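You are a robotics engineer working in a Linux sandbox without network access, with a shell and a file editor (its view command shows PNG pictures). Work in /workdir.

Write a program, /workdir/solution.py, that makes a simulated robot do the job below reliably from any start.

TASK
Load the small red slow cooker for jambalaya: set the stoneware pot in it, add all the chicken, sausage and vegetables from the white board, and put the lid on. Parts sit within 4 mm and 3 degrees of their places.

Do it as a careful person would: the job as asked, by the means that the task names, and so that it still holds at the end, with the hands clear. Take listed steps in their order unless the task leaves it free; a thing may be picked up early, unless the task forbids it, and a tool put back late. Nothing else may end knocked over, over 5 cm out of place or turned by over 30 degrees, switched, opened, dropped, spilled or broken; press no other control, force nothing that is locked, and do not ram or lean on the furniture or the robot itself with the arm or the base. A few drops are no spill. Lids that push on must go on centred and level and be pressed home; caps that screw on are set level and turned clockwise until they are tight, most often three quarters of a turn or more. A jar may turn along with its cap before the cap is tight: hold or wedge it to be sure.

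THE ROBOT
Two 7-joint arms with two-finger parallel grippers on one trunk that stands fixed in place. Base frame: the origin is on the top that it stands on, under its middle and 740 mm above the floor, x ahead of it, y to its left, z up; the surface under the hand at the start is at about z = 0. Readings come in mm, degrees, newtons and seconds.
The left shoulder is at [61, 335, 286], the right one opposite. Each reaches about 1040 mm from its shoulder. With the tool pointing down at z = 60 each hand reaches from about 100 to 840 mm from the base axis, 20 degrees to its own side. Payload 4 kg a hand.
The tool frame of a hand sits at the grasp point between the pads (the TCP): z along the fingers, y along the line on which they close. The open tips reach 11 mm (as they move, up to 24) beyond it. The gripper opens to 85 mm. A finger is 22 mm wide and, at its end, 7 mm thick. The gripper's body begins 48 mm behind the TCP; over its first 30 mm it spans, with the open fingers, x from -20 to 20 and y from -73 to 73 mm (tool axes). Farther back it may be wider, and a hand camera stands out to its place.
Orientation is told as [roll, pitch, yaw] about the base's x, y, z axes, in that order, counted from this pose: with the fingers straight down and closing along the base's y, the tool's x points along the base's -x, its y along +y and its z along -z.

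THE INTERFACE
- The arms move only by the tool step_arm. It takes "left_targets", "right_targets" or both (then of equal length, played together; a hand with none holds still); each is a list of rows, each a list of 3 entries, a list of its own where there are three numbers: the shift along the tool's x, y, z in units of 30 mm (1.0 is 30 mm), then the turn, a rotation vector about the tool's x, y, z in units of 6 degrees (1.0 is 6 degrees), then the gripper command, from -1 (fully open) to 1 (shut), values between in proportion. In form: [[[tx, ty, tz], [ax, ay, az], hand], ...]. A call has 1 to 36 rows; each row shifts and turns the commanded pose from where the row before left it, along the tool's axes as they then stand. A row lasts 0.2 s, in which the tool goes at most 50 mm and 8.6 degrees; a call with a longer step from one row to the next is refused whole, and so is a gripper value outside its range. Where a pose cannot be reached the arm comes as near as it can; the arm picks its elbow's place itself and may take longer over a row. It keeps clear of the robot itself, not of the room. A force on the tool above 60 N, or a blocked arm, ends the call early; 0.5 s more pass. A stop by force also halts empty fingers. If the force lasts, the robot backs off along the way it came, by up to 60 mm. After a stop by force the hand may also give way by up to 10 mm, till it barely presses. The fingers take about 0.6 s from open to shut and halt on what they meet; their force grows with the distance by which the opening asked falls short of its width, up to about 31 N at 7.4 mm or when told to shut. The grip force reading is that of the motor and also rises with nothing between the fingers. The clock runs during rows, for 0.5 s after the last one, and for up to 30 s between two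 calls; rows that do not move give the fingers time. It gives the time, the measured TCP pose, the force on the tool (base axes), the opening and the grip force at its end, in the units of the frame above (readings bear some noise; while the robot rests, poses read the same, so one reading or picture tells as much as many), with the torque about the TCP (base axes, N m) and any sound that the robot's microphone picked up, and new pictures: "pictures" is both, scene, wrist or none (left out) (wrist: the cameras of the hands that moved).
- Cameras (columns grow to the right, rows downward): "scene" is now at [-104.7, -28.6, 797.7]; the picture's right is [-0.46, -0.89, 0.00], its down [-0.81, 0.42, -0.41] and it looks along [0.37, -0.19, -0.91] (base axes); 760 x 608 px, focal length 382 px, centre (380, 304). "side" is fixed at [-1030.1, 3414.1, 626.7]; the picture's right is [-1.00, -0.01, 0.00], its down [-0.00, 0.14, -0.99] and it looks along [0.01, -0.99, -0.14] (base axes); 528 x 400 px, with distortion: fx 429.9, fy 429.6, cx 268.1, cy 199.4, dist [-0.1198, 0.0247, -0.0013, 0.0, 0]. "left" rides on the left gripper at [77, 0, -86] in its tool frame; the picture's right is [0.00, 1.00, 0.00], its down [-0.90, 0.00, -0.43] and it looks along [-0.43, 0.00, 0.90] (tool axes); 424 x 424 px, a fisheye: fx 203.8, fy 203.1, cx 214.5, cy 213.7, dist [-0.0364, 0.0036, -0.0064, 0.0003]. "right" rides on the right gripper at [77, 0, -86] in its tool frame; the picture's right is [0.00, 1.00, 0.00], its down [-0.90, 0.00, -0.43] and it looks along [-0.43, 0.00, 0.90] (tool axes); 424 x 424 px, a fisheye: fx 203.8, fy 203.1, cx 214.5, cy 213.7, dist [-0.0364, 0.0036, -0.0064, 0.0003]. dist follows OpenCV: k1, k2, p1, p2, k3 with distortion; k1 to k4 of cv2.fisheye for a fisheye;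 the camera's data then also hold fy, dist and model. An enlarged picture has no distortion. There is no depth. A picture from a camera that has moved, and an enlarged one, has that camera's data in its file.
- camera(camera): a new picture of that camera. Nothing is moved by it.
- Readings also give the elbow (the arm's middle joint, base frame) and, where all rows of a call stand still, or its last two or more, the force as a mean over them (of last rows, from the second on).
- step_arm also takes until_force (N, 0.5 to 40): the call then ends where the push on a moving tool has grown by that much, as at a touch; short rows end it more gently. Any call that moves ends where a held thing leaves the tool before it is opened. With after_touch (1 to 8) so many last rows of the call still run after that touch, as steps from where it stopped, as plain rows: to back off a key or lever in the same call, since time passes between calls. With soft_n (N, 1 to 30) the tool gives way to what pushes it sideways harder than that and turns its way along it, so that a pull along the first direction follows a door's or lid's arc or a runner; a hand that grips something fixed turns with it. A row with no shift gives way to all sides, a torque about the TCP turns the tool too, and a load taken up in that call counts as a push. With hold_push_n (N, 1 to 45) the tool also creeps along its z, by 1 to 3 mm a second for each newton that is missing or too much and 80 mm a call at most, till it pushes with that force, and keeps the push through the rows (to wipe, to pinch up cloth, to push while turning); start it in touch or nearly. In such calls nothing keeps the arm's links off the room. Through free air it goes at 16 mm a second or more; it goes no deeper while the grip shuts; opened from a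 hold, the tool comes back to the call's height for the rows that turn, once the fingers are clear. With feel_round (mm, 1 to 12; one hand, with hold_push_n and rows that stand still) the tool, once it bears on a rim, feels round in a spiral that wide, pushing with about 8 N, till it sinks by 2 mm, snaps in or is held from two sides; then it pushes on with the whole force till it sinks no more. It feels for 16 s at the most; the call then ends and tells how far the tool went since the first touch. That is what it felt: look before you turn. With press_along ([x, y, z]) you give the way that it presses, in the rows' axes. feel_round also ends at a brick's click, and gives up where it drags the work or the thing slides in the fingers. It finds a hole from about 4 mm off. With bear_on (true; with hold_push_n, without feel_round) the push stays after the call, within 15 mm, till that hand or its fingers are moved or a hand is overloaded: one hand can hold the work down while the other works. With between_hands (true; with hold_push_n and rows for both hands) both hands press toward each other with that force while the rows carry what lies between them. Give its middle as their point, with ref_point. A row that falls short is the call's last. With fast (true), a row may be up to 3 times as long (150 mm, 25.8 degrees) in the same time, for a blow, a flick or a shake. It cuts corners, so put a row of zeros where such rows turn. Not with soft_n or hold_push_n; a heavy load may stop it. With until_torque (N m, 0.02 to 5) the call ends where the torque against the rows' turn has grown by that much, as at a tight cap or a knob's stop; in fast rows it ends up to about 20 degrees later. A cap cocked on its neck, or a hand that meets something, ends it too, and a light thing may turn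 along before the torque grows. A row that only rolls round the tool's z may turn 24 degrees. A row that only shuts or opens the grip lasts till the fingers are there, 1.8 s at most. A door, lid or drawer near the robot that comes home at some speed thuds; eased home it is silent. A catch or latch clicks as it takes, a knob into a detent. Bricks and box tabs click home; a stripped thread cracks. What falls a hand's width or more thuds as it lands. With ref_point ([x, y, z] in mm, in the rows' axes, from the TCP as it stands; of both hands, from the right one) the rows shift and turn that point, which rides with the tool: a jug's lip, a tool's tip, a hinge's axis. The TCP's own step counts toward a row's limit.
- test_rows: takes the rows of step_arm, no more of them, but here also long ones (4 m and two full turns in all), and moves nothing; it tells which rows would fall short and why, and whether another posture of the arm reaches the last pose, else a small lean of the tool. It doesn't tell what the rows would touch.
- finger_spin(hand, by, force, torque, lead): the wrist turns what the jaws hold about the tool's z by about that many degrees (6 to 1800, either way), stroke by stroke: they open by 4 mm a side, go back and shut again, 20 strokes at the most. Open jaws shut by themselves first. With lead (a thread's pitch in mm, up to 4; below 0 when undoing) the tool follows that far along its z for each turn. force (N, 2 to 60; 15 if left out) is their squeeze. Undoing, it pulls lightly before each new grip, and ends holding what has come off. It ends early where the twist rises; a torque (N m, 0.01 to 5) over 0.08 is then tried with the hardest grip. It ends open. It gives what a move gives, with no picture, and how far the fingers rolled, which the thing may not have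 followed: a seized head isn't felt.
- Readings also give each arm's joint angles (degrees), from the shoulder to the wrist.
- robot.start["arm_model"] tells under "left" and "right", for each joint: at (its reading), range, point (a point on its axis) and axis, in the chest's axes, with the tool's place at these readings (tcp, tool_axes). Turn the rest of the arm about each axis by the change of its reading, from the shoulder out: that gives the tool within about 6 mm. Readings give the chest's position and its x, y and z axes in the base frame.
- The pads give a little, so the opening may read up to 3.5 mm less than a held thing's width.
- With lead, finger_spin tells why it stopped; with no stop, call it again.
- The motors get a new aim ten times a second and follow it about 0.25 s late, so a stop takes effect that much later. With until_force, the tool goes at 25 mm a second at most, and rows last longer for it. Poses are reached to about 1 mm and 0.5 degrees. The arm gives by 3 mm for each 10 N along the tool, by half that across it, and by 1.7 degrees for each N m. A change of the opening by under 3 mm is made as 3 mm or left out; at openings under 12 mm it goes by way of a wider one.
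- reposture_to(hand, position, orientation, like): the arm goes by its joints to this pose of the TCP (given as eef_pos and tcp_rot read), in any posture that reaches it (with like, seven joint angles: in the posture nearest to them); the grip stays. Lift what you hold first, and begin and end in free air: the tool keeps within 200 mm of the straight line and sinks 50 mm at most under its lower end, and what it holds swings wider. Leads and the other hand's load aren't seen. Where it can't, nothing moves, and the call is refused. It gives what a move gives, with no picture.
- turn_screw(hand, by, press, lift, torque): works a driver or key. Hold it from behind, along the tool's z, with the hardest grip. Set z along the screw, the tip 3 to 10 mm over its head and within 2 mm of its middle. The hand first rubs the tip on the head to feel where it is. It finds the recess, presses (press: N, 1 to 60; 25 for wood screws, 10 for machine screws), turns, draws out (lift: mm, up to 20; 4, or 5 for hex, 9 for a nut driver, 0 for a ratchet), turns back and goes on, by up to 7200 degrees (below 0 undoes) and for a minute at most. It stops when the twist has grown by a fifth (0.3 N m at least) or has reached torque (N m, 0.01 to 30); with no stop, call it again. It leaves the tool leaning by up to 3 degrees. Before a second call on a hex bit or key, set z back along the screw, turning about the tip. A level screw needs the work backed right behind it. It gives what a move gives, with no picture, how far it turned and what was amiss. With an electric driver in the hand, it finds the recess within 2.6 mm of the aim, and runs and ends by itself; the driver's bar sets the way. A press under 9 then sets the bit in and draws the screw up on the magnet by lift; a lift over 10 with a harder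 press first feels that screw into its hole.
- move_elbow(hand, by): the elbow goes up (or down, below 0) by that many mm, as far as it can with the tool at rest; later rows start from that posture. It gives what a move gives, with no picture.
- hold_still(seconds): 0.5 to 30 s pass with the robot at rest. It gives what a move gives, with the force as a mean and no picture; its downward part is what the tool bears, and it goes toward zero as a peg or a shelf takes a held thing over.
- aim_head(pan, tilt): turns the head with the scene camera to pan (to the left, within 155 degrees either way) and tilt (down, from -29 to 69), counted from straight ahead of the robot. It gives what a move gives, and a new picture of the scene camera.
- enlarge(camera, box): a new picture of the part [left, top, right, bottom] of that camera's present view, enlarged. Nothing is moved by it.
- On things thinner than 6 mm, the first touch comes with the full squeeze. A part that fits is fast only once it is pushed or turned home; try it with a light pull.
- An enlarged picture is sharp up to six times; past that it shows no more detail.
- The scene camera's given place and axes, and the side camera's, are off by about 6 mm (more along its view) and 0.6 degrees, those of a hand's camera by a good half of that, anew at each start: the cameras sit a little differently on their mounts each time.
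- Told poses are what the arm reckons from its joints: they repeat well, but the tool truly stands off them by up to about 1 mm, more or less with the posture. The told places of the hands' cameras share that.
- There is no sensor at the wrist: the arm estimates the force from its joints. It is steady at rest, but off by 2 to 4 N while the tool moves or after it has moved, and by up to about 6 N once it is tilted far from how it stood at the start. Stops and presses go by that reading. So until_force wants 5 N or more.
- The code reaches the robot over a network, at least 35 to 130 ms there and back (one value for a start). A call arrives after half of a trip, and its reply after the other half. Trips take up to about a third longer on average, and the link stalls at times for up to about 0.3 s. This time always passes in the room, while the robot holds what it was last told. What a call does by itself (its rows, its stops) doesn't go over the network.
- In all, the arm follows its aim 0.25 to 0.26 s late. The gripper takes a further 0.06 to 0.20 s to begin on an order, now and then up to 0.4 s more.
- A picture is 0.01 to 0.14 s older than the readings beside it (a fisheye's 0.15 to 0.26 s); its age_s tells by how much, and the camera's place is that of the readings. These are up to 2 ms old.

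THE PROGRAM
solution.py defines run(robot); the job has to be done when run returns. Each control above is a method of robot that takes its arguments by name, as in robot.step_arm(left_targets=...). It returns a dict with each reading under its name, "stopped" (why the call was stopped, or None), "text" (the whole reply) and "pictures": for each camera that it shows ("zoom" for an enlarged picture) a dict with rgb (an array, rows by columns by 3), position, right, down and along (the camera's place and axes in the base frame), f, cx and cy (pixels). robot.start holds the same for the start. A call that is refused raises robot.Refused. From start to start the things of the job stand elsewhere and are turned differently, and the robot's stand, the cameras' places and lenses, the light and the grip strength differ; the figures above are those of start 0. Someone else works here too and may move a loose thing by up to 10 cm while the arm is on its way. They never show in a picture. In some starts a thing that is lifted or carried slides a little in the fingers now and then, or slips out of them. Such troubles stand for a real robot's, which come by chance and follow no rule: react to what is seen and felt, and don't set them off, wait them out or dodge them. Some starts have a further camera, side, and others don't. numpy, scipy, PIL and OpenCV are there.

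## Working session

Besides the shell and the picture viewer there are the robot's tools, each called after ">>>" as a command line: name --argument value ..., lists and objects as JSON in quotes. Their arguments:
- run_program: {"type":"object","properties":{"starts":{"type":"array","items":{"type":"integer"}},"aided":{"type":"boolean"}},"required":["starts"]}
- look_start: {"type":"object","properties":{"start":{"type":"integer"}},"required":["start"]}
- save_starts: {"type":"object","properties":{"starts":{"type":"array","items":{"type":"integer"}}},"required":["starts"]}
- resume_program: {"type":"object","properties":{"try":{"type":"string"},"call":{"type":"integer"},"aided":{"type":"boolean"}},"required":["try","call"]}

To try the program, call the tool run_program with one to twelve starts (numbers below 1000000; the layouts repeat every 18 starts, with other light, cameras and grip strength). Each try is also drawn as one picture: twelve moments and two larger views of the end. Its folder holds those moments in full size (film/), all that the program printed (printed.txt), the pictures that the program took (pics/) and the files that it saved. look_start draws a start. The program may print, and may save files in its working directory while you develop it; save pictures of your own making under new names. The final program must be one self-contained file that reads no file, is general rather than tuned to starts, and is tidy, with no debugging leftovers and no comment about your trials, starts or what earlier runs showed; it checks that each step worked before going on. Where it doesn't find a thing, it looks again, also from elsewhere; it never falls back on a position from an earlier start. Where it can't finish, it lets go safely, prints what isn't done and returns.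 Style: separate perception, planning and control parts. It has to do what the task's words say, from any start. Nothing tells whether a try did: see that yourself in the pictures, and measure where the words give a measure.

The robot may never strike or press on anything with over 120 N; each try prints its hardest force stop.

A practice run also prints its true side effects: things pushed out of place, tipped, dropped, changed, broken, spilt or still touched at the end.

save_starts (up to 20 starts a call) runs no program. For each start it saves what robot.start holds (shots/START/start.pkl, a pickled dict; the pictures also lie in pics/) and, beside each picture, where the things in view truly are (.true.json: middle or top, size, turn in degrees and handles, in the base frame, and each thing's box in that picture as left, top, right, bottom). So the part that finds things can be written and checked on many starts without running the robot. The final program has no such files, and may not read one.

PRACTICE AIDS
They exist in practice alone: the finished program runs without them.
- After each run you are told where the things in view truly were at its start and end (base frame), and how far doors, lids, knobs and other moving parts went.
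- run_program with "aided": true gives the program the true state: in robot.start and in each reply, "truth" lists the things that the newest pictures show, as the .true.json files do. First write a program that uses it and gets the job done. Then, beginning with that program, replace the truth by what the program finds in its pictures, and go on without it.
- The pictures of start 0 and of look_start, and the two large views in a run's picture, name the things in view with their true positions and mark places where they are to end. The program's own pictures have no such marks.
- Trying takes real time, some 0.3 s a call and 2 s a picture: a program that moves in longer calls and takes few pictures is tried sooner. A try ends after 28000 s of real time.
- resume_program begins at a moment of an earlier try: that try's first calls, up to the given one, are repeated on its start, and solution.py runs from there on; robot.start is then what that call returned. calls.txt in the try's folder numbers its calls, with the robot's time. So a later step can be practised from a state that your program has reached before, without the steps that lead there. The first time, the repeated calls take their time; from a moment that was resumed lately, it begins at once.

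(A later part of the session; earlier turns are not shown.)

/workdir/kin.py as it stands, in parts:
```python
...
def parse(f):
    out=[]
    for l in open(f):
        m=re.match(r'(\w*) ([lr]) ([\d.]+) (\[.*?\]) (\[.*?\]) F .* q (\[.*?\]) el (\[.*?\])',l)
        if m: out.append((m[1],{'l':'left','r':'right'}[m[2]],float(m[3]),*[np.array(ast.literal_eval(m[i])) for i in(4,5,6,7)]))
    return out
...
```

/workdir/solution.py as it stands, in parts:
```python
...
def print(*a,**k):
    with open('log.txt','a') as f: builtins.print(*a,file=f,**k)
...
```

>>> resume_program --try "060_start320" --call 207 --aided true

```text
start 320: the program ran to its end; ended at 578 s after 148 calls; force stops 0; side effects: none; picture: runs/068_start320/film.png
truly, at the start (base frame, mm): small red slow cooker middle [351.0, -252.0, 59.0], turned -90.0 degrees; black stoneware pot middle [372.0, -535.0, 48.0], turned -10.0 degrees; chicken piece middle [272.0, 181.0, 18.0], turned 81.0 degrees; chicken piece middle [394.0, 28.0, 20.0], turned -76.0 degrees; tomato chunk middle [492.0, 76.0, 10.0], turned -117.0 degrees; tomato chunk middle [453.0, 135.0, 10.0], turned 8.0 degrees; celery piece middle [464.0, 189.0, 9.0], turned 45.0 degrees; celery piece middle [263.0, 81.0, 17.0], turned -60.0 degrees; bell pepper piece middle [106.0, 45.0, 9.0], turned -7.0 degrees; onion wedge middle [141.0, 199.0, 10.0], turned -101.0 degrees; sausage piece middle [216.0, 145.0, 20.0], turned 168.0 degrees; sausage piece middle [329.0, -23.0, 20.0], turned 23.0 degrees; sausage piece middle [175.0, -206.0, 12.0], turned 47.0 degrees; small glass lid middle [576.0, -101.0, 26.0], turned -99.0 degrees; shrimp platter leaflet middle [642.0, 235.0, 133.0], turned -90.0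 degrees; cooked shrimp middle [449.0, 259.0, 16.0], turned -5.0 degrees
truly, at the end (base frame, mm): small red slow cooker middle [369.0, -222.0, 59.0], turned -90.0 degrees; black stoneware pot middle [362.0, -221.0, 84.0], turned -89.0 degrees; chicken piece middle [326.0, -224.0, 54.0], turned 7.0 degrees; chicken piece middle [402.0, -197.0, 54.0], turned -149.0 degrees; tomato chunk middle [492.0, 76.0, 10.0], turned -117.0 degrees; tomato chunk middle [453.0, 135.0, 10.0], turned 8.0 degrees; celery piece middle [464.0, 189.0, 9.0], turned 45.0 degrees; celery piece middle [259.0, 83.0, 17.0], turned -59.0 degrees; bell pepper piece middle [106.0, 45.0, 9.0], turned -7.0 degrees; onion wedge middle [141.0, 199.0, 10.0], turned -101.0 degrees; sausage piece middle [211.0, 146.0, 20.0], turned 169.0 degrees; sausage piece middle [328.0, -19.0, 20.0], turned 24.0 degrees; sausage piece middle [342.0, -252.0, 54.0], turned 133.0 degrees; small glass lid middle [576.0, -101.0, 26.0], turned -99.0 degrees; small cooker dial middle [240.0, -222.0, 49.0], turned to 0.0 degrees (shut 0.0, open 180.0); jambalaya leaflet middle [642.0, -440.0, 133.0], turned -90.0 degrees
truly, parts that move: small cooker dial turns from 0 (shut) to 180 (open) degrees: 0 at the start, 0 to 0 on the way, 0 at the end
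```

```bash
cd /workdir && cut -c1-200 runs/$(ls runs | tail -1)/log.txt | tail -n +3
```

```text
  pot circle (0.83, array([ 343.8, -252.1,  128.5]), 108.3)
  yaw 90.0 [-0.3  0.2]
  pot [ 343.8 -252.1   36. ] 90.0 TRUE black stoneware pot err [-1.2 -0.1] z [36.0, 132.0] yaw -90.0 tilt 0 yawerr -0.0
piece sausage [ 198.  -297.5   15. ] left tries 4 t 404.0
  begin path 1 score 2.4 None l 418.7 [271.4, -320.5, 149.3] [0.1, 0.0, -17.4] err [0.4 0.2] F [-1.4, 0.7, 2.1] M [-0.19, -0.21, -0.03] w 85.2 q [ 72  62  -1  32   1  86 125]
align 1.4 -0.0
  push [ 0.5  0.9 -0. ] 32.94908258048853
  TRUE before cooker [ 343. -252.   59.] -90.0 0 pot-cooker [ 2.  0. 25.] -90.0 0
  feel 8.3 stopped in row 6 (right hand): the force on the tool changed by as muc [ 0.6 -1.5 -0.6]
  feel 8.3 stopped in row 3 (right hand): the force on the tool changed by as muc [-1.3 -1.6 -0.6]
touch r 454.2 [274.0, -367.1, 62.3] [0.2, -54.7, 59.0] err [0. 0.] F [-1.3, -1.6, -0.6] M [0.12, -0.17, -0.03] w 39.6 q [-45  57  37 141 -63  75  28]
pushed r 459.2 [293.1, -336.9, 62.9] [0.0, -55.0, 58.9] err [4.4 0.4] F [-5.7, -8.9, 2.4] M [0.06, 0.12, -0.13] w 40.8 q [-42  57  32 145 -70  72  29]
  pot circle (0.81, array([ 361. , -223.2,  128.5]), 108.2)
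  yaw 92.0 [-1.7 -1.3]
  pot [ 361.  -223.2   36. ] 90.5 TRUE black stoneware pot err [-0.   0.8] z [36.0, 132.0] yaw -90.0 tilt 0 yawerr 0.5
  TRUE after cooker [ 361. -222.   59.] -90.0 0 pot-cooker [ 0. -2. 25.] -90.0 0
Vessel(centre=array([ 362.4, -220.9,    0. ]), yaw=-89.48665050387616)
align 2.7 -0.0
  feel 0.0 None [-0.2 -0.8 -0.7]
  pot circle (0.85, array([ 361.4, -220.8,  128.5]), 108.4)
  yaw 92.0 [-1.6 -1. ]
  pot [ 361.4 -220.8   36. ] 90.7 TRUE black stoneware pot err [-0.6  0.2] z [36.0, 132.0] yaw -89.0 tilt 0 yawerr -0.3
align 1.0 0.2
  TRUE aligned cooker [ 361. -222.   59.] -90.0 0 pot-cooker [ 1.  1. 25.] -89.0 0
piece sausage [ 197.8 -301.8   15. ] left tries 5 t 484.5
  begin path 1 score -2.2 None l 498.1 [272.5, -285.8, 149.3] [0.1, 0.2, 12.3] err [0.8 0.2] F [-1.7, 0.2, 0.5] M [-0.01, -0.22, 0.06] w 85.2 q [70 55 -2 47  2 78 96]
  begin path 0 score -3.1 None l 513.2 [212.5, -305.3, 110.9] [0.1, 12.0, -22.4] err [0.7 0.1] F [-1.6, -0.3, 2.1] M [0.05, -0.43, 0.08] w 50.4 q [ 67  67 -22  33  10  89 124]
  grasp [ 193.8 -297.8   15. ] slant 24 score -3.1 width 31 tcp [ 196.1 -299.1   28.1] lean 12
  piece [ 193.8 -297.8   15. ] None TRUE sausage piece err [-4.2  0.2] z [0.0, 24.0] yaw 46.0 tilt 0
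  feel 0.0 None [-0.5 -0.7  1.3]
   pinch 27.3 27.6 1.0
   pinch 26.9 27.6 1.8
   deep 23.1 26.8 7.9
  stands (0.32, array([-7.7, -1.3, 92.5]), 107.8)
  pot circle (0.82, array([ 358.3, -222.3,  128.5]), 110.4)
  yaw 92.0 [-1.9 -1. ]
  pot [ 358.3 -222.3   36. ] 90.5 TRUE black stoneware pot err [-3.7 -1.3] z [36.0, 132.0] yaw -89.0 tilt 0 yawerr -0.5
  feel 0.0 None [-0.5 -0.4  0.8]
  drop [-22.  -38.1  56.9] score 24.4 contents 87 w 26.8 8.6
added ['sausage']
  TRUE end cooker [ 361. -222.   59.] -90.0 0 pot-cooker [ 1.  1. 25.] -89.0 0
```

```bash
cd /workdir && cat mk.sh && ./mk.sh && wc solution.py && awk 'length>120' solution.py | head; grep -n '#D\|tell(\|dbg' solution.py | head; grep -n 'print(' solution.py; python -m pyflakes solution.py 2>&1 | head
```

```text
#!/bin/sh
# mk.sh dev [extra]: with debug lines; mk.sh: the clean program
cd /workdir
if [ "$1" = dev ]; then shift; cat src/[0-4]_*.py dbg.py "$@" > solution.py; else cat src/[0-4]_*.py | grep -v '#D$' > solution.py; fi
python -c "import solution"
 1968 11344 94262 solution.py
1957:        print(f"Stopped, as {failure}.")
1964:        print(f"Not done: {', '.join(undone)}.")
1966:        print(f"The lid is on, but {food.missing} piece(s) were neither seen going in nor found outside the pot.")
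1968:        print("The cooker is loaded.")
python3.13: No module named pyflakes
```

```bash
cd /workdir && cat src/4_task.py
```

```text
# ---------------------------------------------------------------------------
# The job
# ---------------------------------------------------------------------------

class Worker:
    """Both arms and what is known of the scene: gets the hands about, and finds and measures things."""

    def __init__(self, robot):
        self.link = Link(robot)
        self.arms = [Arm(self.link, side) for side in SIDES]
        self.overviews = [View(robot.start["pictures"][arm.side], arm.camera) for arm in self.arms]
        self.scene = Scene(find_walls(self.overviews))
        self.parked, self.calibrated = set(), set()
        self.main, self.surveys = self.arms[1], []

    def other(self, arm):
        return self.arms[1 - self.arms.index(arm)]

    @staticmethod
    def yaws_across(arm, place):
        """Yaws of a hand at this place from which the wrist can make half a turn."""
        return bearing(place - arm.kin.shoulder) + np.arange(60, 121, 15)

    def fixtures(self, without=None):
        return Obstacles(self.scene, [arm.kin.column() for arm in self.arms], without)

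    def planner(self, arm, without=None, balls=(), opening=None):
        other = self.other(arm)
        body = np.vstack([other.kin.column()] + [part[0] for part in other.kin.balls(other.q[None], other.opening)])
        obstacles = Obstacles(self.scene, [body + Kinematics.GUARD, *balls], without)
        return Planner(arm.kin, obstacles, opening or arm.opening)

    def plan_to(self, arm, poses, costs=0.0, safe=SAFE_HEIGHT):
        routes = [[pose] for pose in poses]
        return self.planner(arm).choose(arm.q, routes, costs + np.zeros(len(poses)), wanted=30.0, safe=safe)

    def begin(self, arm, plan):
        """Brings the hand to the first pose of a plan."""
        if plan is None:
            raise Failure("there is no free way for the arm")
        self.parked.discard(arm)
        arm.sync()
        trouble = arm.approach(plan)
        if trouble or plan.score<3: show(arm,f'  begin path {len(plan.path)} score {plan.score:.1f} {trouble}')  #D
        if trouble:
            raise Failure(f"the {arm.side} arm was stopped ({trouble})")

    def park(self, arm):
        """Folds the arm up on its own side."""
        if arm not in self.parked:
            azimuths = np.sign(arm.kin.shoulder[1]) * np.arange(0, 91, 10.0)
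            poses = [Pose(at_height(arm.kin.shoulder + 290 * heading(a), 330), pointing_down(a + 180))
                     for a in azimuths]
            with contextlib.suppress(Failure):
                self.begin(arm, self.plan_to(arm, poses, -0.2 * np.abs(azimuths), safe=330))
                self.parked.add(arm)

    def look_at(self, arm, target, distance, yaws=ALL_YAWS, leans=(0, 12, 25), safe=SAFE_HEIGHT):
        """A view of the target from as nearly straight above as can be; None if the arm can't get there."""
        self.park(self.other(arm))
        fixtures, plans = self.fixtures(), []
        for lean in leans:
            poses = [pose for pose in look_poses(target, distance, lean, yaws)
                     if not lean or fixtures.in_sight(pose.p + pose.R @ CAMERA_AT, target + 10 * UP)]
            plan = poses and self.plan_to(arm, poses, 0.4 * lean, safe)
            plans += [plan] if plan else []
            if plan and plan.score > 8 - 0.4 * lean:
                break
        try:
            self.begin(arm, max(plans, key=lambda plan: plan.score, default=None))
        except Failure:
            return None
        return arm.look()

    def survey(self):
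        """Looks the whole table over, from other places each time, and lists what is there."""
        scene, views = self.scene, []
        shift = (0, -110, 60, -50)[len(self.surveys) % 4]
        xs, y = [170 + 0.4 * shift, 420 + 0.4 * shift], 330.0 + shift
        while True:
            for x in xs:
                view = self.look_at(self.arms[int(y < -60)], np.array([x, y, 0]), 470, leans=(0,), safe=330)
                views += [view] if view else []
            scene.walls = find_walls(self.overviews + views)
            last = scene.walls[1] + 180
            if y < last + 60:
                break
            xs, y = xs[::-1], max(y - 230, last)
        self.surveys.append(views)
        self.overviews += views
        scene.leaflets = find_leaflets(self.overviews, scene.walls[0])
        scene.find_vessels(views)
        if scene.cooker:
            pieces = [piece for view in views for piece in self.sightings(view, Grid.around(view.eye, 360, 2.0))]
            scene.food = []
            scene.note(sorted((p for p in pieces if p.slant < 36), key=lambda p: -p.slant))
        report(self)  #D

    def sightings(self, view, grid):
        """The pieces that a view shows on the table, the board or the lid."""
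        fixtures = self.fixtures(without=self.scene.lid)
        pieces = [piece for piece in pieces_on_table(view, grid, self.scene.cooker)
                  if fixtures.in_the_open(piece.centre) and fixtures.in_sight(view.eye, piece.centre)]
        for piece in pieces:
            piece.centre[2] += self.scene.floor_at(piece.centre)
        return pieces

    def look_round(self, arm, yaw):
        """Traces the cooker's rim from above its middle, from two sides and from above again, turned round."""
        top, circles = self.scene.cooker.centre + COOKER_RIM.z * UP, []
        across, aside = self.yaws_across(arm, top), 110 * heading(yaw)
        stations = ((0, 225, across), (aside, 285, ALL_YAWS), (-aside, 285, ALL_YAWS), (0, 225, across + 180))
        for shift, distance, yaws in stations:
            view = self.look_at(arm, top + shift, distance, yaws, leans=(0,))
            circle = view and find_circle(view, COOKER_RIM, near=top)
            if circle:
                top = circle.centre
                circles.append(circle)
        return circles

    def measure_cooker(self, arm):
        """Places the cooker and its handles, and calibrates the arm's camera on it."""
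        cooker = self.scene.cooker
        guess = rough_yaw(self.surveys[-1], cooker.centre, COOKER_RIM, COOKER_HANDLES)
        for yaw in (guess, guess + 90):
            circles = self.look_round(arm, yaw)
            foot = calibrate(arm.camera, circles, COOKER_RIM, cooker.centre) if len(circles) > 1 else None
            if foot is None:
                raise Failure("the views of the cooker don't agree")
            self.calibrated.add(arm)
            cooker.centre, cooker.yaw = foot, find_yaw([c.view for c in circles], foot, COOKER_RIM, COOKER_HANDLES)
            check(self,'cooker',cooker)  #D
            if cooker.yaw is not None:
                return
        raise Failure("the cooker's handles don't show")

    def calibrate_on(self, arm, place, find):
        """Centres a camera that is not yet calibrated by two looks at what find(view, place) gives, if it can."""
        if arm not in self.calibrated:
            across = self.yaws_across(arm, place)
            views = [self.look_at(arm, place, 220, yaws, leans=(0,)) for yaws in (across, across + 180)]
            first, second = (view and find(view, place) for view in views)
            if first and second and level_distance(first.centre, second.centre) < 18:
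                centre_camera(arm.camera, first, second)
                self.calibrated.add(arm)

    def measure_pot(self, arm):
        """Looks down at the pot, from farther off if it isn't seen at once."""
        for distance in (245, 330, 245):
            known = self.scene.pot
            view = self.look_at(arm, known.centre + POT_TOP * UP, distance)
            pot = view and find_pot(view, known.centre)
            if pot:
                self.scene.place_pot(pot)
                check(self,'pot',pot)  #D
                if level_distance(pot.centre, known.centre) < 25 and pot.yaw is not None:
                    return
        raise Failure("the pot is not seen")

    def check_knocks(self):
        if self.link.knocks >= 3:
            raise Failure("the arms keep meeting something that is not seen")

    def persist(self, step, tries):
        """Runs step(number of the try); after a failure it looks the table over and starts anew."""
        for number in range(tries - 1):
            try:
                return step(number)
            except Failure:
                print('FAILED',step.__name__,sys.exc_info()[1])  #D
                self.check_knocks()
                self.survey()
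        return step(tries - 1)


class PotSetting:
    """Sets the pot into the cooker, centred and with its lugs over the cooker's handles."""

    PUSH = 40.0  # how far the cooker may be pushed aside, once

    def __init__(self, worker):
        self.worker, self.scene, self.pushed = worker, worker.scene, False

    def put_in(self, tries):
        if not (self.scene.cooker and self.scene.pot):
            raise Failure("the cooker or the pot is not found")
        arm = min(self.worker.arms, key=lambda arm: level_distance(arm.kin.shoulder, self.scene.pot.centre))
        if not self.scene.pot_is_in:
            self.worker.main = arm
            self.worker.measure_cooker(arm)
            self.worker.measure_pot(arm)
            self.carry(arm, recheck=tries < 2)
        self.worker.measure_pot(self.worker.main)

    def plan_carry(self, arm):
        """The best way to carry the pot. If there is none that ends true, it goes in askew, to be turned there."""
        offers = (pot_routes(self.scene.pot, self.scene.cooker, askew) for askew in (0, 20, -20, 40, -40, 65, -65))
        return self.worker.planner(arm, without=self.scene.pot).choose_first(arm.q, offers, fingers=False)

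    def carry(self, arm, recheck):
        pot, cooker = self.scene.pot, self.scene.cooker
        arm.grip(50)
        plan = self.plan_carry(arm)
        self.worker.begin(arm, plan)
        before, grip, *aloft, lowest = plan.route[:9]
        print('pot plan',round(plan.score,1),'aside',round(wrap(bearing(grip.p-pot.centre)-pot.yaw,180)))  #D
        if recheck and not stands_there(arm.look(), POT_RIM, pot):
            raise Failure("the pot is not where it was seen")
        if arm.feel(grip, speed=25) > 3 or not 15 < arm.grip(0, 4) < 25:
            arm.let_go(50, before)
            raise Failure("the pot's rim is not gripped")
        show(arm,f'pot grip {arm.reading("grasp_force")}')  #D
        passed, trouble = [], None
        while aloft and not trouble:
            passed.append(aloft.pop(0))
            trouble = arm.move(passed[-1], speed=60, spin=18)
            print('   carry',arm.width,arm.reading('force'))  #D
            if not trouble and not 15 < arm.width < 25:
                trouble = "the pot sags in the fingers"
        show(arm,'pot over')  #D
        if not trouble and recheck and not stands_there(arm.look(), COOKER_RIM, cooker):
            trouble = "the cooker is not where it was seen"
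        if not trouble and arm.feel(lowest.shifted(-12 * UP), slack=22, force=8) > 22:
            trouble = "the pot doesn't go into the cooker"
        if not arm.holds:
            arm.let_go(50, backed(arm.aim, 80))
            raise Failure("the pot has slipped from the fingers")
        if trouble:
            arm.move(*passed[::-1], speed=60, spin=18)
            arm.feel(grip.shifted(-3 * UP), slack=12)
            arm.let_go(50, backed(arm.aim, 90))
            raise Failure(trouble)
        tilted, opened, leaned, clear, away = pot_release(Pose(arm.aim.p, lowest.R))
        arm.move(tilted, speed=10, spin=4, rest=2)
        arm.move(opened, speed=10, opening=34, rest=2)
        arm.move(leaned, clear, speed=8, spin=5)
        arm.move(away, speed=60)
        self.scene.pot = Vessel(cooker.centre + POT_SEAT * UP)

    def is_true(self, tolerance):
        pot, cooker = self.scene.pot, self.scene.cooker
        if not self.scene.pot_is_in or None in (pot.yaw, cooker.yaw):
            return False
        print('align',round(level_distance(pot.centre, cooker.centre),1),round(wrap(pot.yaw - cooker.yaw, 180),1))  #D
        return (level_distance(pot.centre, cooker.centre) < 2.0 * tolerance
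                and abs(wrap(pot.yaw - cooker.yaw, 180)) < 1.3 * tolerance)

    def align(self, at_first=1.0):
        """Makes the seated pot sit true, as far as that can be done."""
        with contextlib.suppress(Failure):
            for tolerance in (at_first, 1.0, 1.0, 1.3, 1.3):
                if self.is_true(tolerance) or None in (self.scene.pot.yaw, self.scene.cooker.yaw):
                    return
                self.slide(self.worker.main)
                self.worker.measure_pot(self.worker.main)

    def slide(self, arm):
        """Slides the pot toward its place by a lug."""
        arm.grip(66)
        routes = lug_routes(self.scene.pot, self.scene.cooker)
        plan = self.worker.planner(arm, without=self.scene.pot).choose(arm.q, *routes, fingers=False)
        self.worker.begin(arm, plan)
        _, pinch, *slide, _ = plan.route
        if arm.feel(pinch) < 3 and 36 < arm.grip(0, 3) < 50:
            arm.move(*slide, speed=12, spin=6, rest=2)
        arm.let_go(66, backed(arm.aim, 60))

    def crowds(self, piece):
        """Whether the cooker is in the way of a hand at this piece, and may still be moved."""
        return not self.pushed and self.is_true(1.8) and level_distance(piece.centre, self.scene.cooker.centre) < 190

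    def make_room(self, piece):
        """Pushes the cooker a little off a piece of food, then centres the pot, which lags within its play."""
        arm, cooker, pot = self.worker.main, self.scene.cooker, self.scene.pot
        ways = free_ways(self.scene, piece, [each.kin.column() for each in self.worker.arms], self.PUSH)
        self.worker.park(self.worker.other(arm))
        arm.grip(40)
        plan = self.worker.planner(arm).choose(arm.q, *push_routes(cooker, piece, ways)) if ways else None
        self.worker.begin(arm, plan)
        above, near = plan.route
        way = unit((cooker.centre - near.p) * [1, 1, 0])
        print('  push',way,plan.score);tell(self.worker,'before')  #D
        arm.move(near, speed=60)
        arm.feel(near.shifted(20 * way), force=5)
        show(arm,'touch')  #D
        arm.move(arm.aim.shifted(self.PUSH * way), speed=10)
        show(arm,'pushed')  #D
        arm.move(arm.aim.shifted(-20 * way), arm.aim.shifted(above.p - near.p - 20 * way), speed=50)
        self.pushed = True
        self.scene.pot, cooker.centre = Vessel(pot.centre + self.PUSH * way), cooker.centre + self.PUSH * way
        self.worker.measure_pot(arm)
        self.scene.cooker = Vessel(at_height(self.scene.pot.centre + POT_PLAY / 2 * way, 0),
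                                   cooker.yaw + wrap(self.scene.pot.yaw - pot.yaw, 180))
        tell(self.worker,'after');print(self.scene.cooker)  #D
        self.align()
        tell(self.worker,'aligned')  #D


class FoodAdding:
    """Brings the food into the pot, piece by piece in the recipe's order."""

    TRIES = 8
    SQUEEZE = 4.5  # how far the fingers are asked past the first touch
< truncated lines 304-340 >
...er.main
        for tries in range(self.TRIES):
            view = self.worker.look_at(arm, self.scene.pot.centre + POT_TOP * UP, 280)
            pieces = pieces_on_rim(view, self.scene.pot, self.scene.food) if view else []
            print('rim',[(p.kind,p.centre-self.scene.pot.centre) for p in pieces])  #D
            if not pieces:
                return
            with contextlib.suppress(Failure):
                self.bring(arm, pieces[0], recheck=False, gently=tries < 3)

    def tries_at(self, piece):
        return sum(level_distance(piece.centre, place) < 25 for place in self.tried)

    def add_listed(self, kinds):
        while len(self.tried) < 10 * self.TRIES:
            self.worker.check_knocks()
            pieces = [p for p in self.scene.food if p.kind in kinds and self.tries_at(p) < self.TRIES]
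            if not pieces:
                return
            piece = min(pieces, key=lambda p: (kinds.index(p.kind), p.centre[1]))
            tries = self.tries_at(piece)
            self.tried.append(piece.centre)
            with contextlib.suppress(Failure):
                self.add(piece, kinds, tries)

    def add(self, piece, kinds, tries):
        arm = self.arms_for(piece)[-1 if tries in (3, 4) else 0]
        print('piece',piece.kind,piece.centre,arm.side,'tries',tries,'t',arm.link.latest['time_s'])  #D
        self.worker.calibrate_on(arm, piece.centre, self.piece_at)
        piece = self.inspect(arm, piece, tries)
        if piece is None or piece.kind not in kinds:
            print('  not confirmed',piece and piece.kind)  #D
            return
        if tries in (4, 5) and self.pot_setting.crowds(piece):
            self.pot_setting.make_room(piece)
        else:
            self.bring(arm, piece, recheck=tries < 2, gently=tries < 3)
            self.scene.food.remove(piece)

    def bring(self, arm, piece, recheck, gently):
        route = self.pick(arm, piece, recheck, gently)
        try:
            self.drop(arm)
        except Failure:
            if arm.carries_food():
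                self.put_back(arm, route)
            else:
                self.lost = True
            raise
        self.added.append(piece.kind)

    def arms_for(self, piece):
        """The arms that reach the pot, best first: the one that set it, unless the other is clearly better placed."""
        grips = [route[1] for route in piece_routes(piece, (0, -25, 25), (0,))[0]]
        drops = [route[1] for route in drop_routes(self.scene.pot, np.zeros((0, 3)), np.eye(3))[0]]

        def merit(arm):
            postures = arm.kin.postures(grips, rolls=(-30, 0, 30))[0]
            obstacles = Obstacles(self.scene, [self.worker.other(arm).kin.column() + Kinematics.GUARD])
            room = Planner(arm.kin, obstacles, 50).room(postures).max() if len(postures) else -np.inf
            return np.clip(room, -20, 20) + 10 * arm.kin.reaches(drops).mean() + 6 * (arm is self.worker.main)

        able = [arm for arm in self.worker.arms if arm.kin.reaches(hover_poses(self.scene.pot)).mean() > 0.3]
        return sorted(able or self.worker.arms, key=merit, reverse=True)

    def piece_at(self, view, place):
        near = self.worker.sightings(view, Grid.around(place, 70, 1.25))
        return next((piece for piece in near if level_distance(piece.centre, place) < 18), None)

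    def inspect(self, arm, piece, tries):
        """Looks closely at a listed piece and renews the list around it. Returns its new sighting, or None."""
        yaws = [yaw + 135 * tries for yaw in range(-90, 91, 30)] if tries else ALL_YAWS
        uncovered = self.worker.fixtures(without=self.scene.lid).in_sight(piece.centre + 220 * UP, piece.centre, 9)
        view = self.worker.look_at(arm, piece.centre, 220, yaws, leans=(0, 12, 25) if uncovered else (25, 35))
        if view is None:
            raise Failure("the piece can't be looked at")
        seen = self.worker.sightings(view, Grid.around(piece.centre, 170, 1.25))
        seen.sort(key=lambda p: -level_distance(p.centre, piece.centre))
        self.scene.food.remove(piece)
        self.scene.note([p for p in seen if level_distance(p.centre, piece.centre) < 135])
        return seen[-1] if seen and level_distance(seen[-1].centre, piece.centre) < 20 else None

    def plan_pick(self, arm, piece):
        """The best way to take the piece, upright if there is room, and its width there. Shuns grips that failed."""
        neighbours = [np.array([(*p.centre, FOOD_R)]) for p in self.scene.food if p is not piece]
        below = self.scene.lid if self.scene.floor_at(piece.centre) else None
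        planner, choices = self.worker.planner(arm, without=below, balls=neighbours), []
        shunned = [bearing(grip.R[:, 1]) - 90 for grip in self.grips if level_distance(grip.p, piece.centre) < 25]
        for pitches, rolls, count, enough in self.LEANS:
            routes, costs, widths = piece_routes(piece, pitches, rolls, count, shunned)
            best = planner.shortlist([route[1] for route in routes], costs, wanted=12.0)
            plan = planner.choose(arm.q, [routes[i] for i in best], costs[best], wanted=12.0)
            choices += [(plan, widths[best[plan.index]])] if plan else []
            if any(plan.score > enough for plan, _ in choices):
                break
        if not choices:
            raise Failure("there is no free way to the piece")
        return max(choices, key=lambda choice: choice[0].score)

    def pick(self, arm, piece, recheck, gently):
        arm.grip(50)
        plan, width = self.plan_pick(arm, piece)
        before, grip, lifted, away = plan.route
        self.grips.append(grip)
        self.worker.begin(arm, plan)
        print('  grasp',piece.centre,'slant',round(piece.slant),'score',round(plan.score,1),'width',round(width),'tcp',grip.p,'lean',round(np.degrees(np.arccos(min(1,-grip.R[2,2])))));check(self.worker,'piece',piece)  #D
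        if recheck:
            seen = pieces_on_table(arm.look(), Grid.around(piece.centre, 70, 1.25), self.scene.cooker)
            if not any(level_distance(p.centre, piece.centre) < 14 for p in seen):
                raise Failure("the piece is not where it was seen")
        opening = max(width + 18, arm.opening)
        arm.move(backed(grip, 36), speed=100, opening=opening)
        short = arm.feel(grip, speed=25, force=6)
        if short > 8:
            arm.move(before, speed=80)
            raise Failure("the fingers don't get down beside the piece")
        if short > 0.1:
            arm.move(arm.aim.shifted(3 * UP), speed=20)  # the tips come forward as they close
        tender = gently and piece.kind == "tomato"  # it dents at once, so the first touch has to hold it
        if not arm.pinch(width, 0 if tender else self.SQUEEZE):
            arm.let_go(opening, before)
            raise Failure("the piece is not gripped")
        arm.move(lifted, away, speed=80)
        if not arm.carries_food():
            raise Failure("the piece has slipped from the fingers")
        return plan.route

    def hover(self, arm):
        """Carries the piece over the middle of the pot. Returns the view from there."""
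        for recheck in (True, False):
            self.worker.begin(arm, self.worker.plan_to(arm, hover_poses(self.scene.pot)))
            view = arm.look()
            if not recheck or stands_there(view, POT_RIM, self.scene.pot):
                return view
            self.worker.measure_pot(arm)

    def plan_drop(self, arm, contents, opening):
        """The best way into the pot: upright, or leaning outward where the arm can't fold that far."""
        axis = np.cross(UP, self.scene.pot.centre - arm.kin.shoulder)
        offers = (drop_routes(self.scene.pot, contents, turn(axis, lean)) for lean in (0, 12))
        return self.worker.planner(arm, opening=opening).choose_first(arm.q, offers, wanted=10.0)

    def drop(self, arm):
        contents = find_contents(self.hover(arm), self.scene.pot)
        opening = arm.width + 12
        plan = self.plan_drop(arm, contents, opening)
        self.worker.begin(arm, plan)
        above, low = plan.route
        held = arm.carries_food()
        arm.move(backed(low, 25), speed=120)
        arm.feel(low, slack=25, speed=25, force=5)
        print('  drop',low.p-self.scene.pot.centre,'score',round(plan.score,1),'contents',len(contents),'w',arm.width,arm.reading('grasp_force'))  #D
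        arm.let_go(opening, above)
        if not held:
            raise Failure("the piece has slipped from the fingers")

    def put_back(self, arm, route):
        before, grip, lifted, away = route
        self.worker.begin(arm, self.worker.planner(arm).choose(arm.q, [[away, lifted]], [0.0]))
        arm.move(lifted, grip.shifted(2 * UP), speed=60)
        arm.let_go(arm.width + 12, before)


class LidClosing:
    """Lays the lid into the pot's recess."""

    def __init__(self, worker, pot_setting):
        self.worker, self.scene, self.pot_setting = worker, worker.scene, pot_setting

    def put_on(self, tries):
        if not self.scene.lid:
            raise Failure("the lid is not found")
        arm, on_table = self.worker.main, self.scene.lid.centre[2] < POT_SEAT
        if not arm.kin.reaches(hover_poses(self.scene.lid)).any():
            arm = self.worker.other(arm)
            self.worker.calibrate_on(arm, self.scene.lid.centre, find_lid)
        if on_table and tries:
            self.lay_flat(arm, tries)
        self.worker.measure_pot(arm)
        if on_table:
            self.pot_setting.align(at_first=1.6)
        if not self.is_on(arm):
            self.carry(arm, recheck=tries < 3)
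            if not self.is_on(arm):
                raise Failure("the lid is not in the middle of the pot")

    def lay_flat(self, arm, tries):
        """If the lid has fallen and leans on the cooker, takes it by its knob and lays it where it lay before."""
        pot, place = self.scene.pot, self.scene.lid.centre
        way = bearing(place - pot.centre)
        near = pot.centre + (COOKER_R + 60) * heading(way) + (LID_R - POT_SEAT) * UP
        views = [self.worker.look_at(arm, near + 70 * heading(way + 40 * tries + side), 290, leans=(0,), safe=290)
                 for side in (0, 120, 240)]
        knob = find_knob([view for view in views if view], pot, near)
        if knob is None or knob[2] < LID_TOP + 15:
            return
        arm.grip(60)
        planner = self.worker.planner(arm, without=self.scene.lid)
        plan = planner.choose(arm.q, *righting_routes(knob, pot, place), safe=290)
        self.worker.begin(arm, plan)
        before, grip, *aloft, down = plan.route
        print('  righting',round(plan.score,1),plan.index,grip.p,truth(arm.link.seen,'small glass'))  #D
        if arm.feel(grip, force=5) > 10 or not 24 < arm.grip(0, 3) < 36:
            arm.let_go(60, before)
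            raise Failure("the leaning lid's knob is not gripped")
        arm.move(*aloft, speed=50, spin=20)
        arm.feel(down.shifted(-8 * UP), slack=30, speed=25)
        arm.let_go(60, backed(arm.aim, 70))

    def is_on(self, arm):
        """Looks down at the lid to renew its place. Tells whether it lies in the middle of the pot."""
        known = self.scene.lid.centre
        view = self.worker.look_at(arm, known, 240)
        circle = view and (trace_circle(view, LID_BAND, known) if known[2] > POT_SEAT else find_lid(view, known))
        if not circle or circle.share < 0.3:
            raise Failure("the lid is not seen")
        self.scene.lid = Vessel(at_height(circle.centre, known[2]))
        check(self.worker,'lid',self.scene.lid)  #D
        pot = known[2] > POT_SEAT and trace_circle(view, POT_RIM, self.scene.pot.centre)
        if pot: print('lid on',circle.centre-pot.centre,round(circle.share,2),round(circle.radius,1))  #D
        return bool(pot) and level_distance(pot.centre, circle.centre) < 3.5

    def carry(self, arm, recheck):
        lid, pot = self.scene.lid, self.scene.pot
        arm.grip(55)
        plan = self.worker.planner(arm, without=lid).choose(arm.q, *lid_routes(lid, pot))
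        self.worker.begin(arm, plan)
        before, grip, aloft, over, seated = plan.route
        if recheck and not stands_there(arm.look(), LID_BAND if lid.centre[2] > POT_SEAT else LID_RIM, lid):
            raise Failure("the lid is not where it was seen")
        arm.move(backed(grip, 25), speed=100)
        if arm.feel(grip) > 4 or not 24 < arm.grip(0, 3) < 33:
            arm.let_go(55, before)
            raise Failure("the lid's knob is not gripped")
        trouble = arm.move(aloft, over, speed=90, spin=20)
        place = pot.centre + POT_LEDGE * UP
        if not trouble:
            band = trace_circle(arm.look(), LID_BAND, place + over.p - seated.p, reach=10)
            print('  in hand',band and (band.centre-place,band.share,band.radius))  #D
            off = level_distance(band.centre, place) if band and band.share > 0.3 else 0
            if 1.5 < off < 10 and abs(band.radius - LID_BAND.radius) < 1.5:  # half a rim tells no finer than 1.5 mm
                seated = seated.shifted((place - band.centre) * [1, 1, 0] * (1 - 1.5 / off))
            arm.move(Pose(at_height(seated.p, over.p[2]), seated.R), speed=20)
            if arm.feel(seated.shifted(-5 * UP), slack=9, speed=12, force=6) > 9.5:
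                trouble = "the lid doesn't sink into the pot"
        if not arm.holds:
            if level_distance(arm.aim.p, place) < POT_INNER_R / 2:
                self.scene.lid = Vessel(at_height(arm.aim.p, place[2]))
            arm.let_go(55, backed(arm.aim, 40))
            raise Failure("the lid has slipped from the fingers")
        if trouble:
            arm.move(Pose(at_height(arm.aim.p, aloft.p[2]), arm.aim.R), aloft, speed=90, spin=20)
            arm.feel(grip.shifted(-3 * UP), slack=12, speed=25)
            arm.let_go(55, before)
            raise Failure(trouble)
        arm.let_go(55, backed(seated, 60))
        self.scene.lid = Vessel(place)


def run(robot):
    worker = Worker(robot)
    pot = PotSetting(worker)
    food, lid = FoodAdding(worker, pot), LidClosing(worker, pot)
    undone = ["adding the food", "putting the lid on"]
    try:
        worker.survey()
        worker.persist(pot.put_in, 6)
        pot.align()
        food.add_all()
        undone.remove("adding the food")
        worker.persist(lid.put_on, 6)
        undone.remove("putting the lid on")
    except (Failure, robot.Refused) as failure:
        print(f"Stopped, as {failure}.")
    for arm in worker.arms:
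        arm.set_down()
        worker.park(arm)
    if not pot.is_true(1.8):
        undone.insert(0, "setting the pot true in the cooker")
    if undone:
        print(f"Not done: {', '.join(undone)}.")
    elif food.missing:
        print(f"The lid is on, but {food.missing} piece(s) were neither seen going in nor found outside the pot.")
    else:
        print("The cooker is loaded.")
    print('end',worker.link.latest['time_s'],food.added)  #D
```

```bash
cd /workdir && sed -n 298,345p src/4_task.py; python - <<'E'
import ast,re,collections
s=open('solution.py').read()
t=ast.parse(s)
defs=[]
for n in ast.walk(t):
    if isinstance(n,(ast.FunctionDef,ast.ClassDef)): defs.append(n.name)
    if isinstance(n,(ast.Import,ast.ImportFrom)):
        for a in n.names: defs.append((a.asname or a.name).split('.')[0])
for n in t.body:
    if isinstance(n,ast.Assign):
        for x in ast.walk(n.targets[0]):
            if isinstance(x,ast.Name): defs.append(x.id)
for c in ast.walk(t):
    if isinstance(c,ast.ClassDef):
        for n in c.body:
            if isinstance(n,ast.Assign):
                for x in ast.walk(n.targets[0]):
                    if isinstance(x,ast.Name): defs.append(x.id)
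for d in sorted(set(defs)):
    if len(re.findall(r'\b'+d+r'\b',s))<2: print('unused',d)
E
sed -n 1,60p solution.py
```

```text
class FoodAdding:
    """Brings the food into the pot, piece by piece in the recipe's order."""

    TRIES = 8
    SQUEEZE = 4.5  # how far the fingers are asked past the first touch
    # Pitches, rolls and number of yaws of the hand, from upright to steep, and the score that ends the search there.
    LEANS = (((0,), (0,), 12, 4),
             ((-24, -12, 12, 24), (0,), 12, 4),
             ((-42, -30, 0, 30, 42), (-10, 0, 10), 12, -np.inf),
             (range(-66, 67, 6), (-20, -10, 0, 10, 20), 24, -np.inf))

    def __init__(self, worker, pot_setting):
        self.worker, self.scene, self.pot_setting = worker, worker.scene, pot_setting
        self.added, self.tried, self.grips, self.lost = [], [], [], False

    @property
    def missing(self):
        return max(sum(RECIPE.values()) - len(self.added), 0)

    def add_all(self):
        for kind, count in RECIPE.items():
            self.add_listed([kind])
            for _ in range(2):
                if self.added.count(kind) < count:
                    self.search([kind])
        for _ in range(3):
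            count = len(self.added)
            self.search(list(RECIPE))
            if len(self.added) == count:
                break
        if self.missing and self.scene.food:
            raise Failure("a piece of food can't be picked up")

    def search(self, kinds):
        """Looks for further pieces on the table and, once one has been lost on the way, on the pot's rim."""
        self.worker.survey()
        if self.lost:
            self.clear_rim()
        self.add_listed(kinds)

    def clear_rim(self):
        arm = self.worker.main
        for tries in range(self.TRIES):
            view = self.worker.look_at(arm, self.scene.pot.centre + POT_TOP * UP, 280)
            pieces = pieces_on_rim(view, self.scene.pot, self.scene.food) if view else []
            print('rim',[(p.kind,p.centre-self.scene.pot.centre) for p in pieces])  #D
            if not pieces:
"""Loads the small slow cooker: pot in, food in (in the recipe's order), lid on.

Lengths are millimetres and angles degrees, in the robot's base frame.
The file has four parts: perception, planning, control, and the job itself.
"""
import contextlib
import itertools
from dataclasses import dataclass, field

import cv2
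import numpy as np
from scipy import ndimage, optimize
from scipy.spatial.transform import Rotation

# What the leaflet puts into the pot, in its order.
RECIPE = {"chicken": 2, "sausage": 3, "onion": 1, "pepper": 1, "celery": 2, "tomato": 2}

# Shapes of the things.
COOKER_R, COOKER_WELL_R, COOKER_TOP = 114.0, 96.0, 118.0
POT_R, POT_INNER_R, POT_BODY_R = 108.0, 84.5, 90.5
POT_TOP, POT_LEDGE, POT_FLANGE, POT_FLOOR = 96.0, 88.0, 82.0, 6.0
POT_LUG_R, POT_TAPER = 127.0, 0.095
POT_SEAT, POT_PLAY = COOKER_TOP - POT_FLANGE, COOKER_WELL_R - POT_BODY_R
LID_R, LID_EDGE, LID_DOME, LID_TOP = 96.0, 6.0, 28.0, 51.0
KNOB_R, KNOB_MIDDLE = 14.0, 42.0
BOARD_TOP, FOOD_MIDDLE, FOOD_R = 8.0, 15.0, 16.0
LEAFLET_WIDTH, LEAFLET_TOP, LEAFLET_DEPTH = 420.0, 265.0, 140.0

# The robot.
SIDES = ("left", "right")
TOOL_DOWN = np.diag([-1.0, 1.0, -1.0])
CAMERA_AT = np.array([77.0, 0.0, -86.0])
FULL_OPENING = 85.0
SAFE_HEIGHT = 195.0
ALL_YAWS = range(0, 360, 30)
UP = np.array([0.0, 0.0, 1.0])


class Failure(Exception):
    """A step could not be done."""


def unit(vector):
    vector = np.asarray(vector, float)
    return vector / np.linalg.norm(vector, axis=-1, keepdims=True)


def heading(angle):
    """Level unit vector(s) at an angle from the x axis."""
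    a = np.radians(angle)
    return np.stack([np.cos(a), np.sin(a), np.zeros_like(a)], -1)


def bearing(vector):
    return np.degrees(np.arctan2(vector[1], vector[0]))


def wrap(angle, period=360.0):
    return (angle + period / 2) % period - period / 2
```

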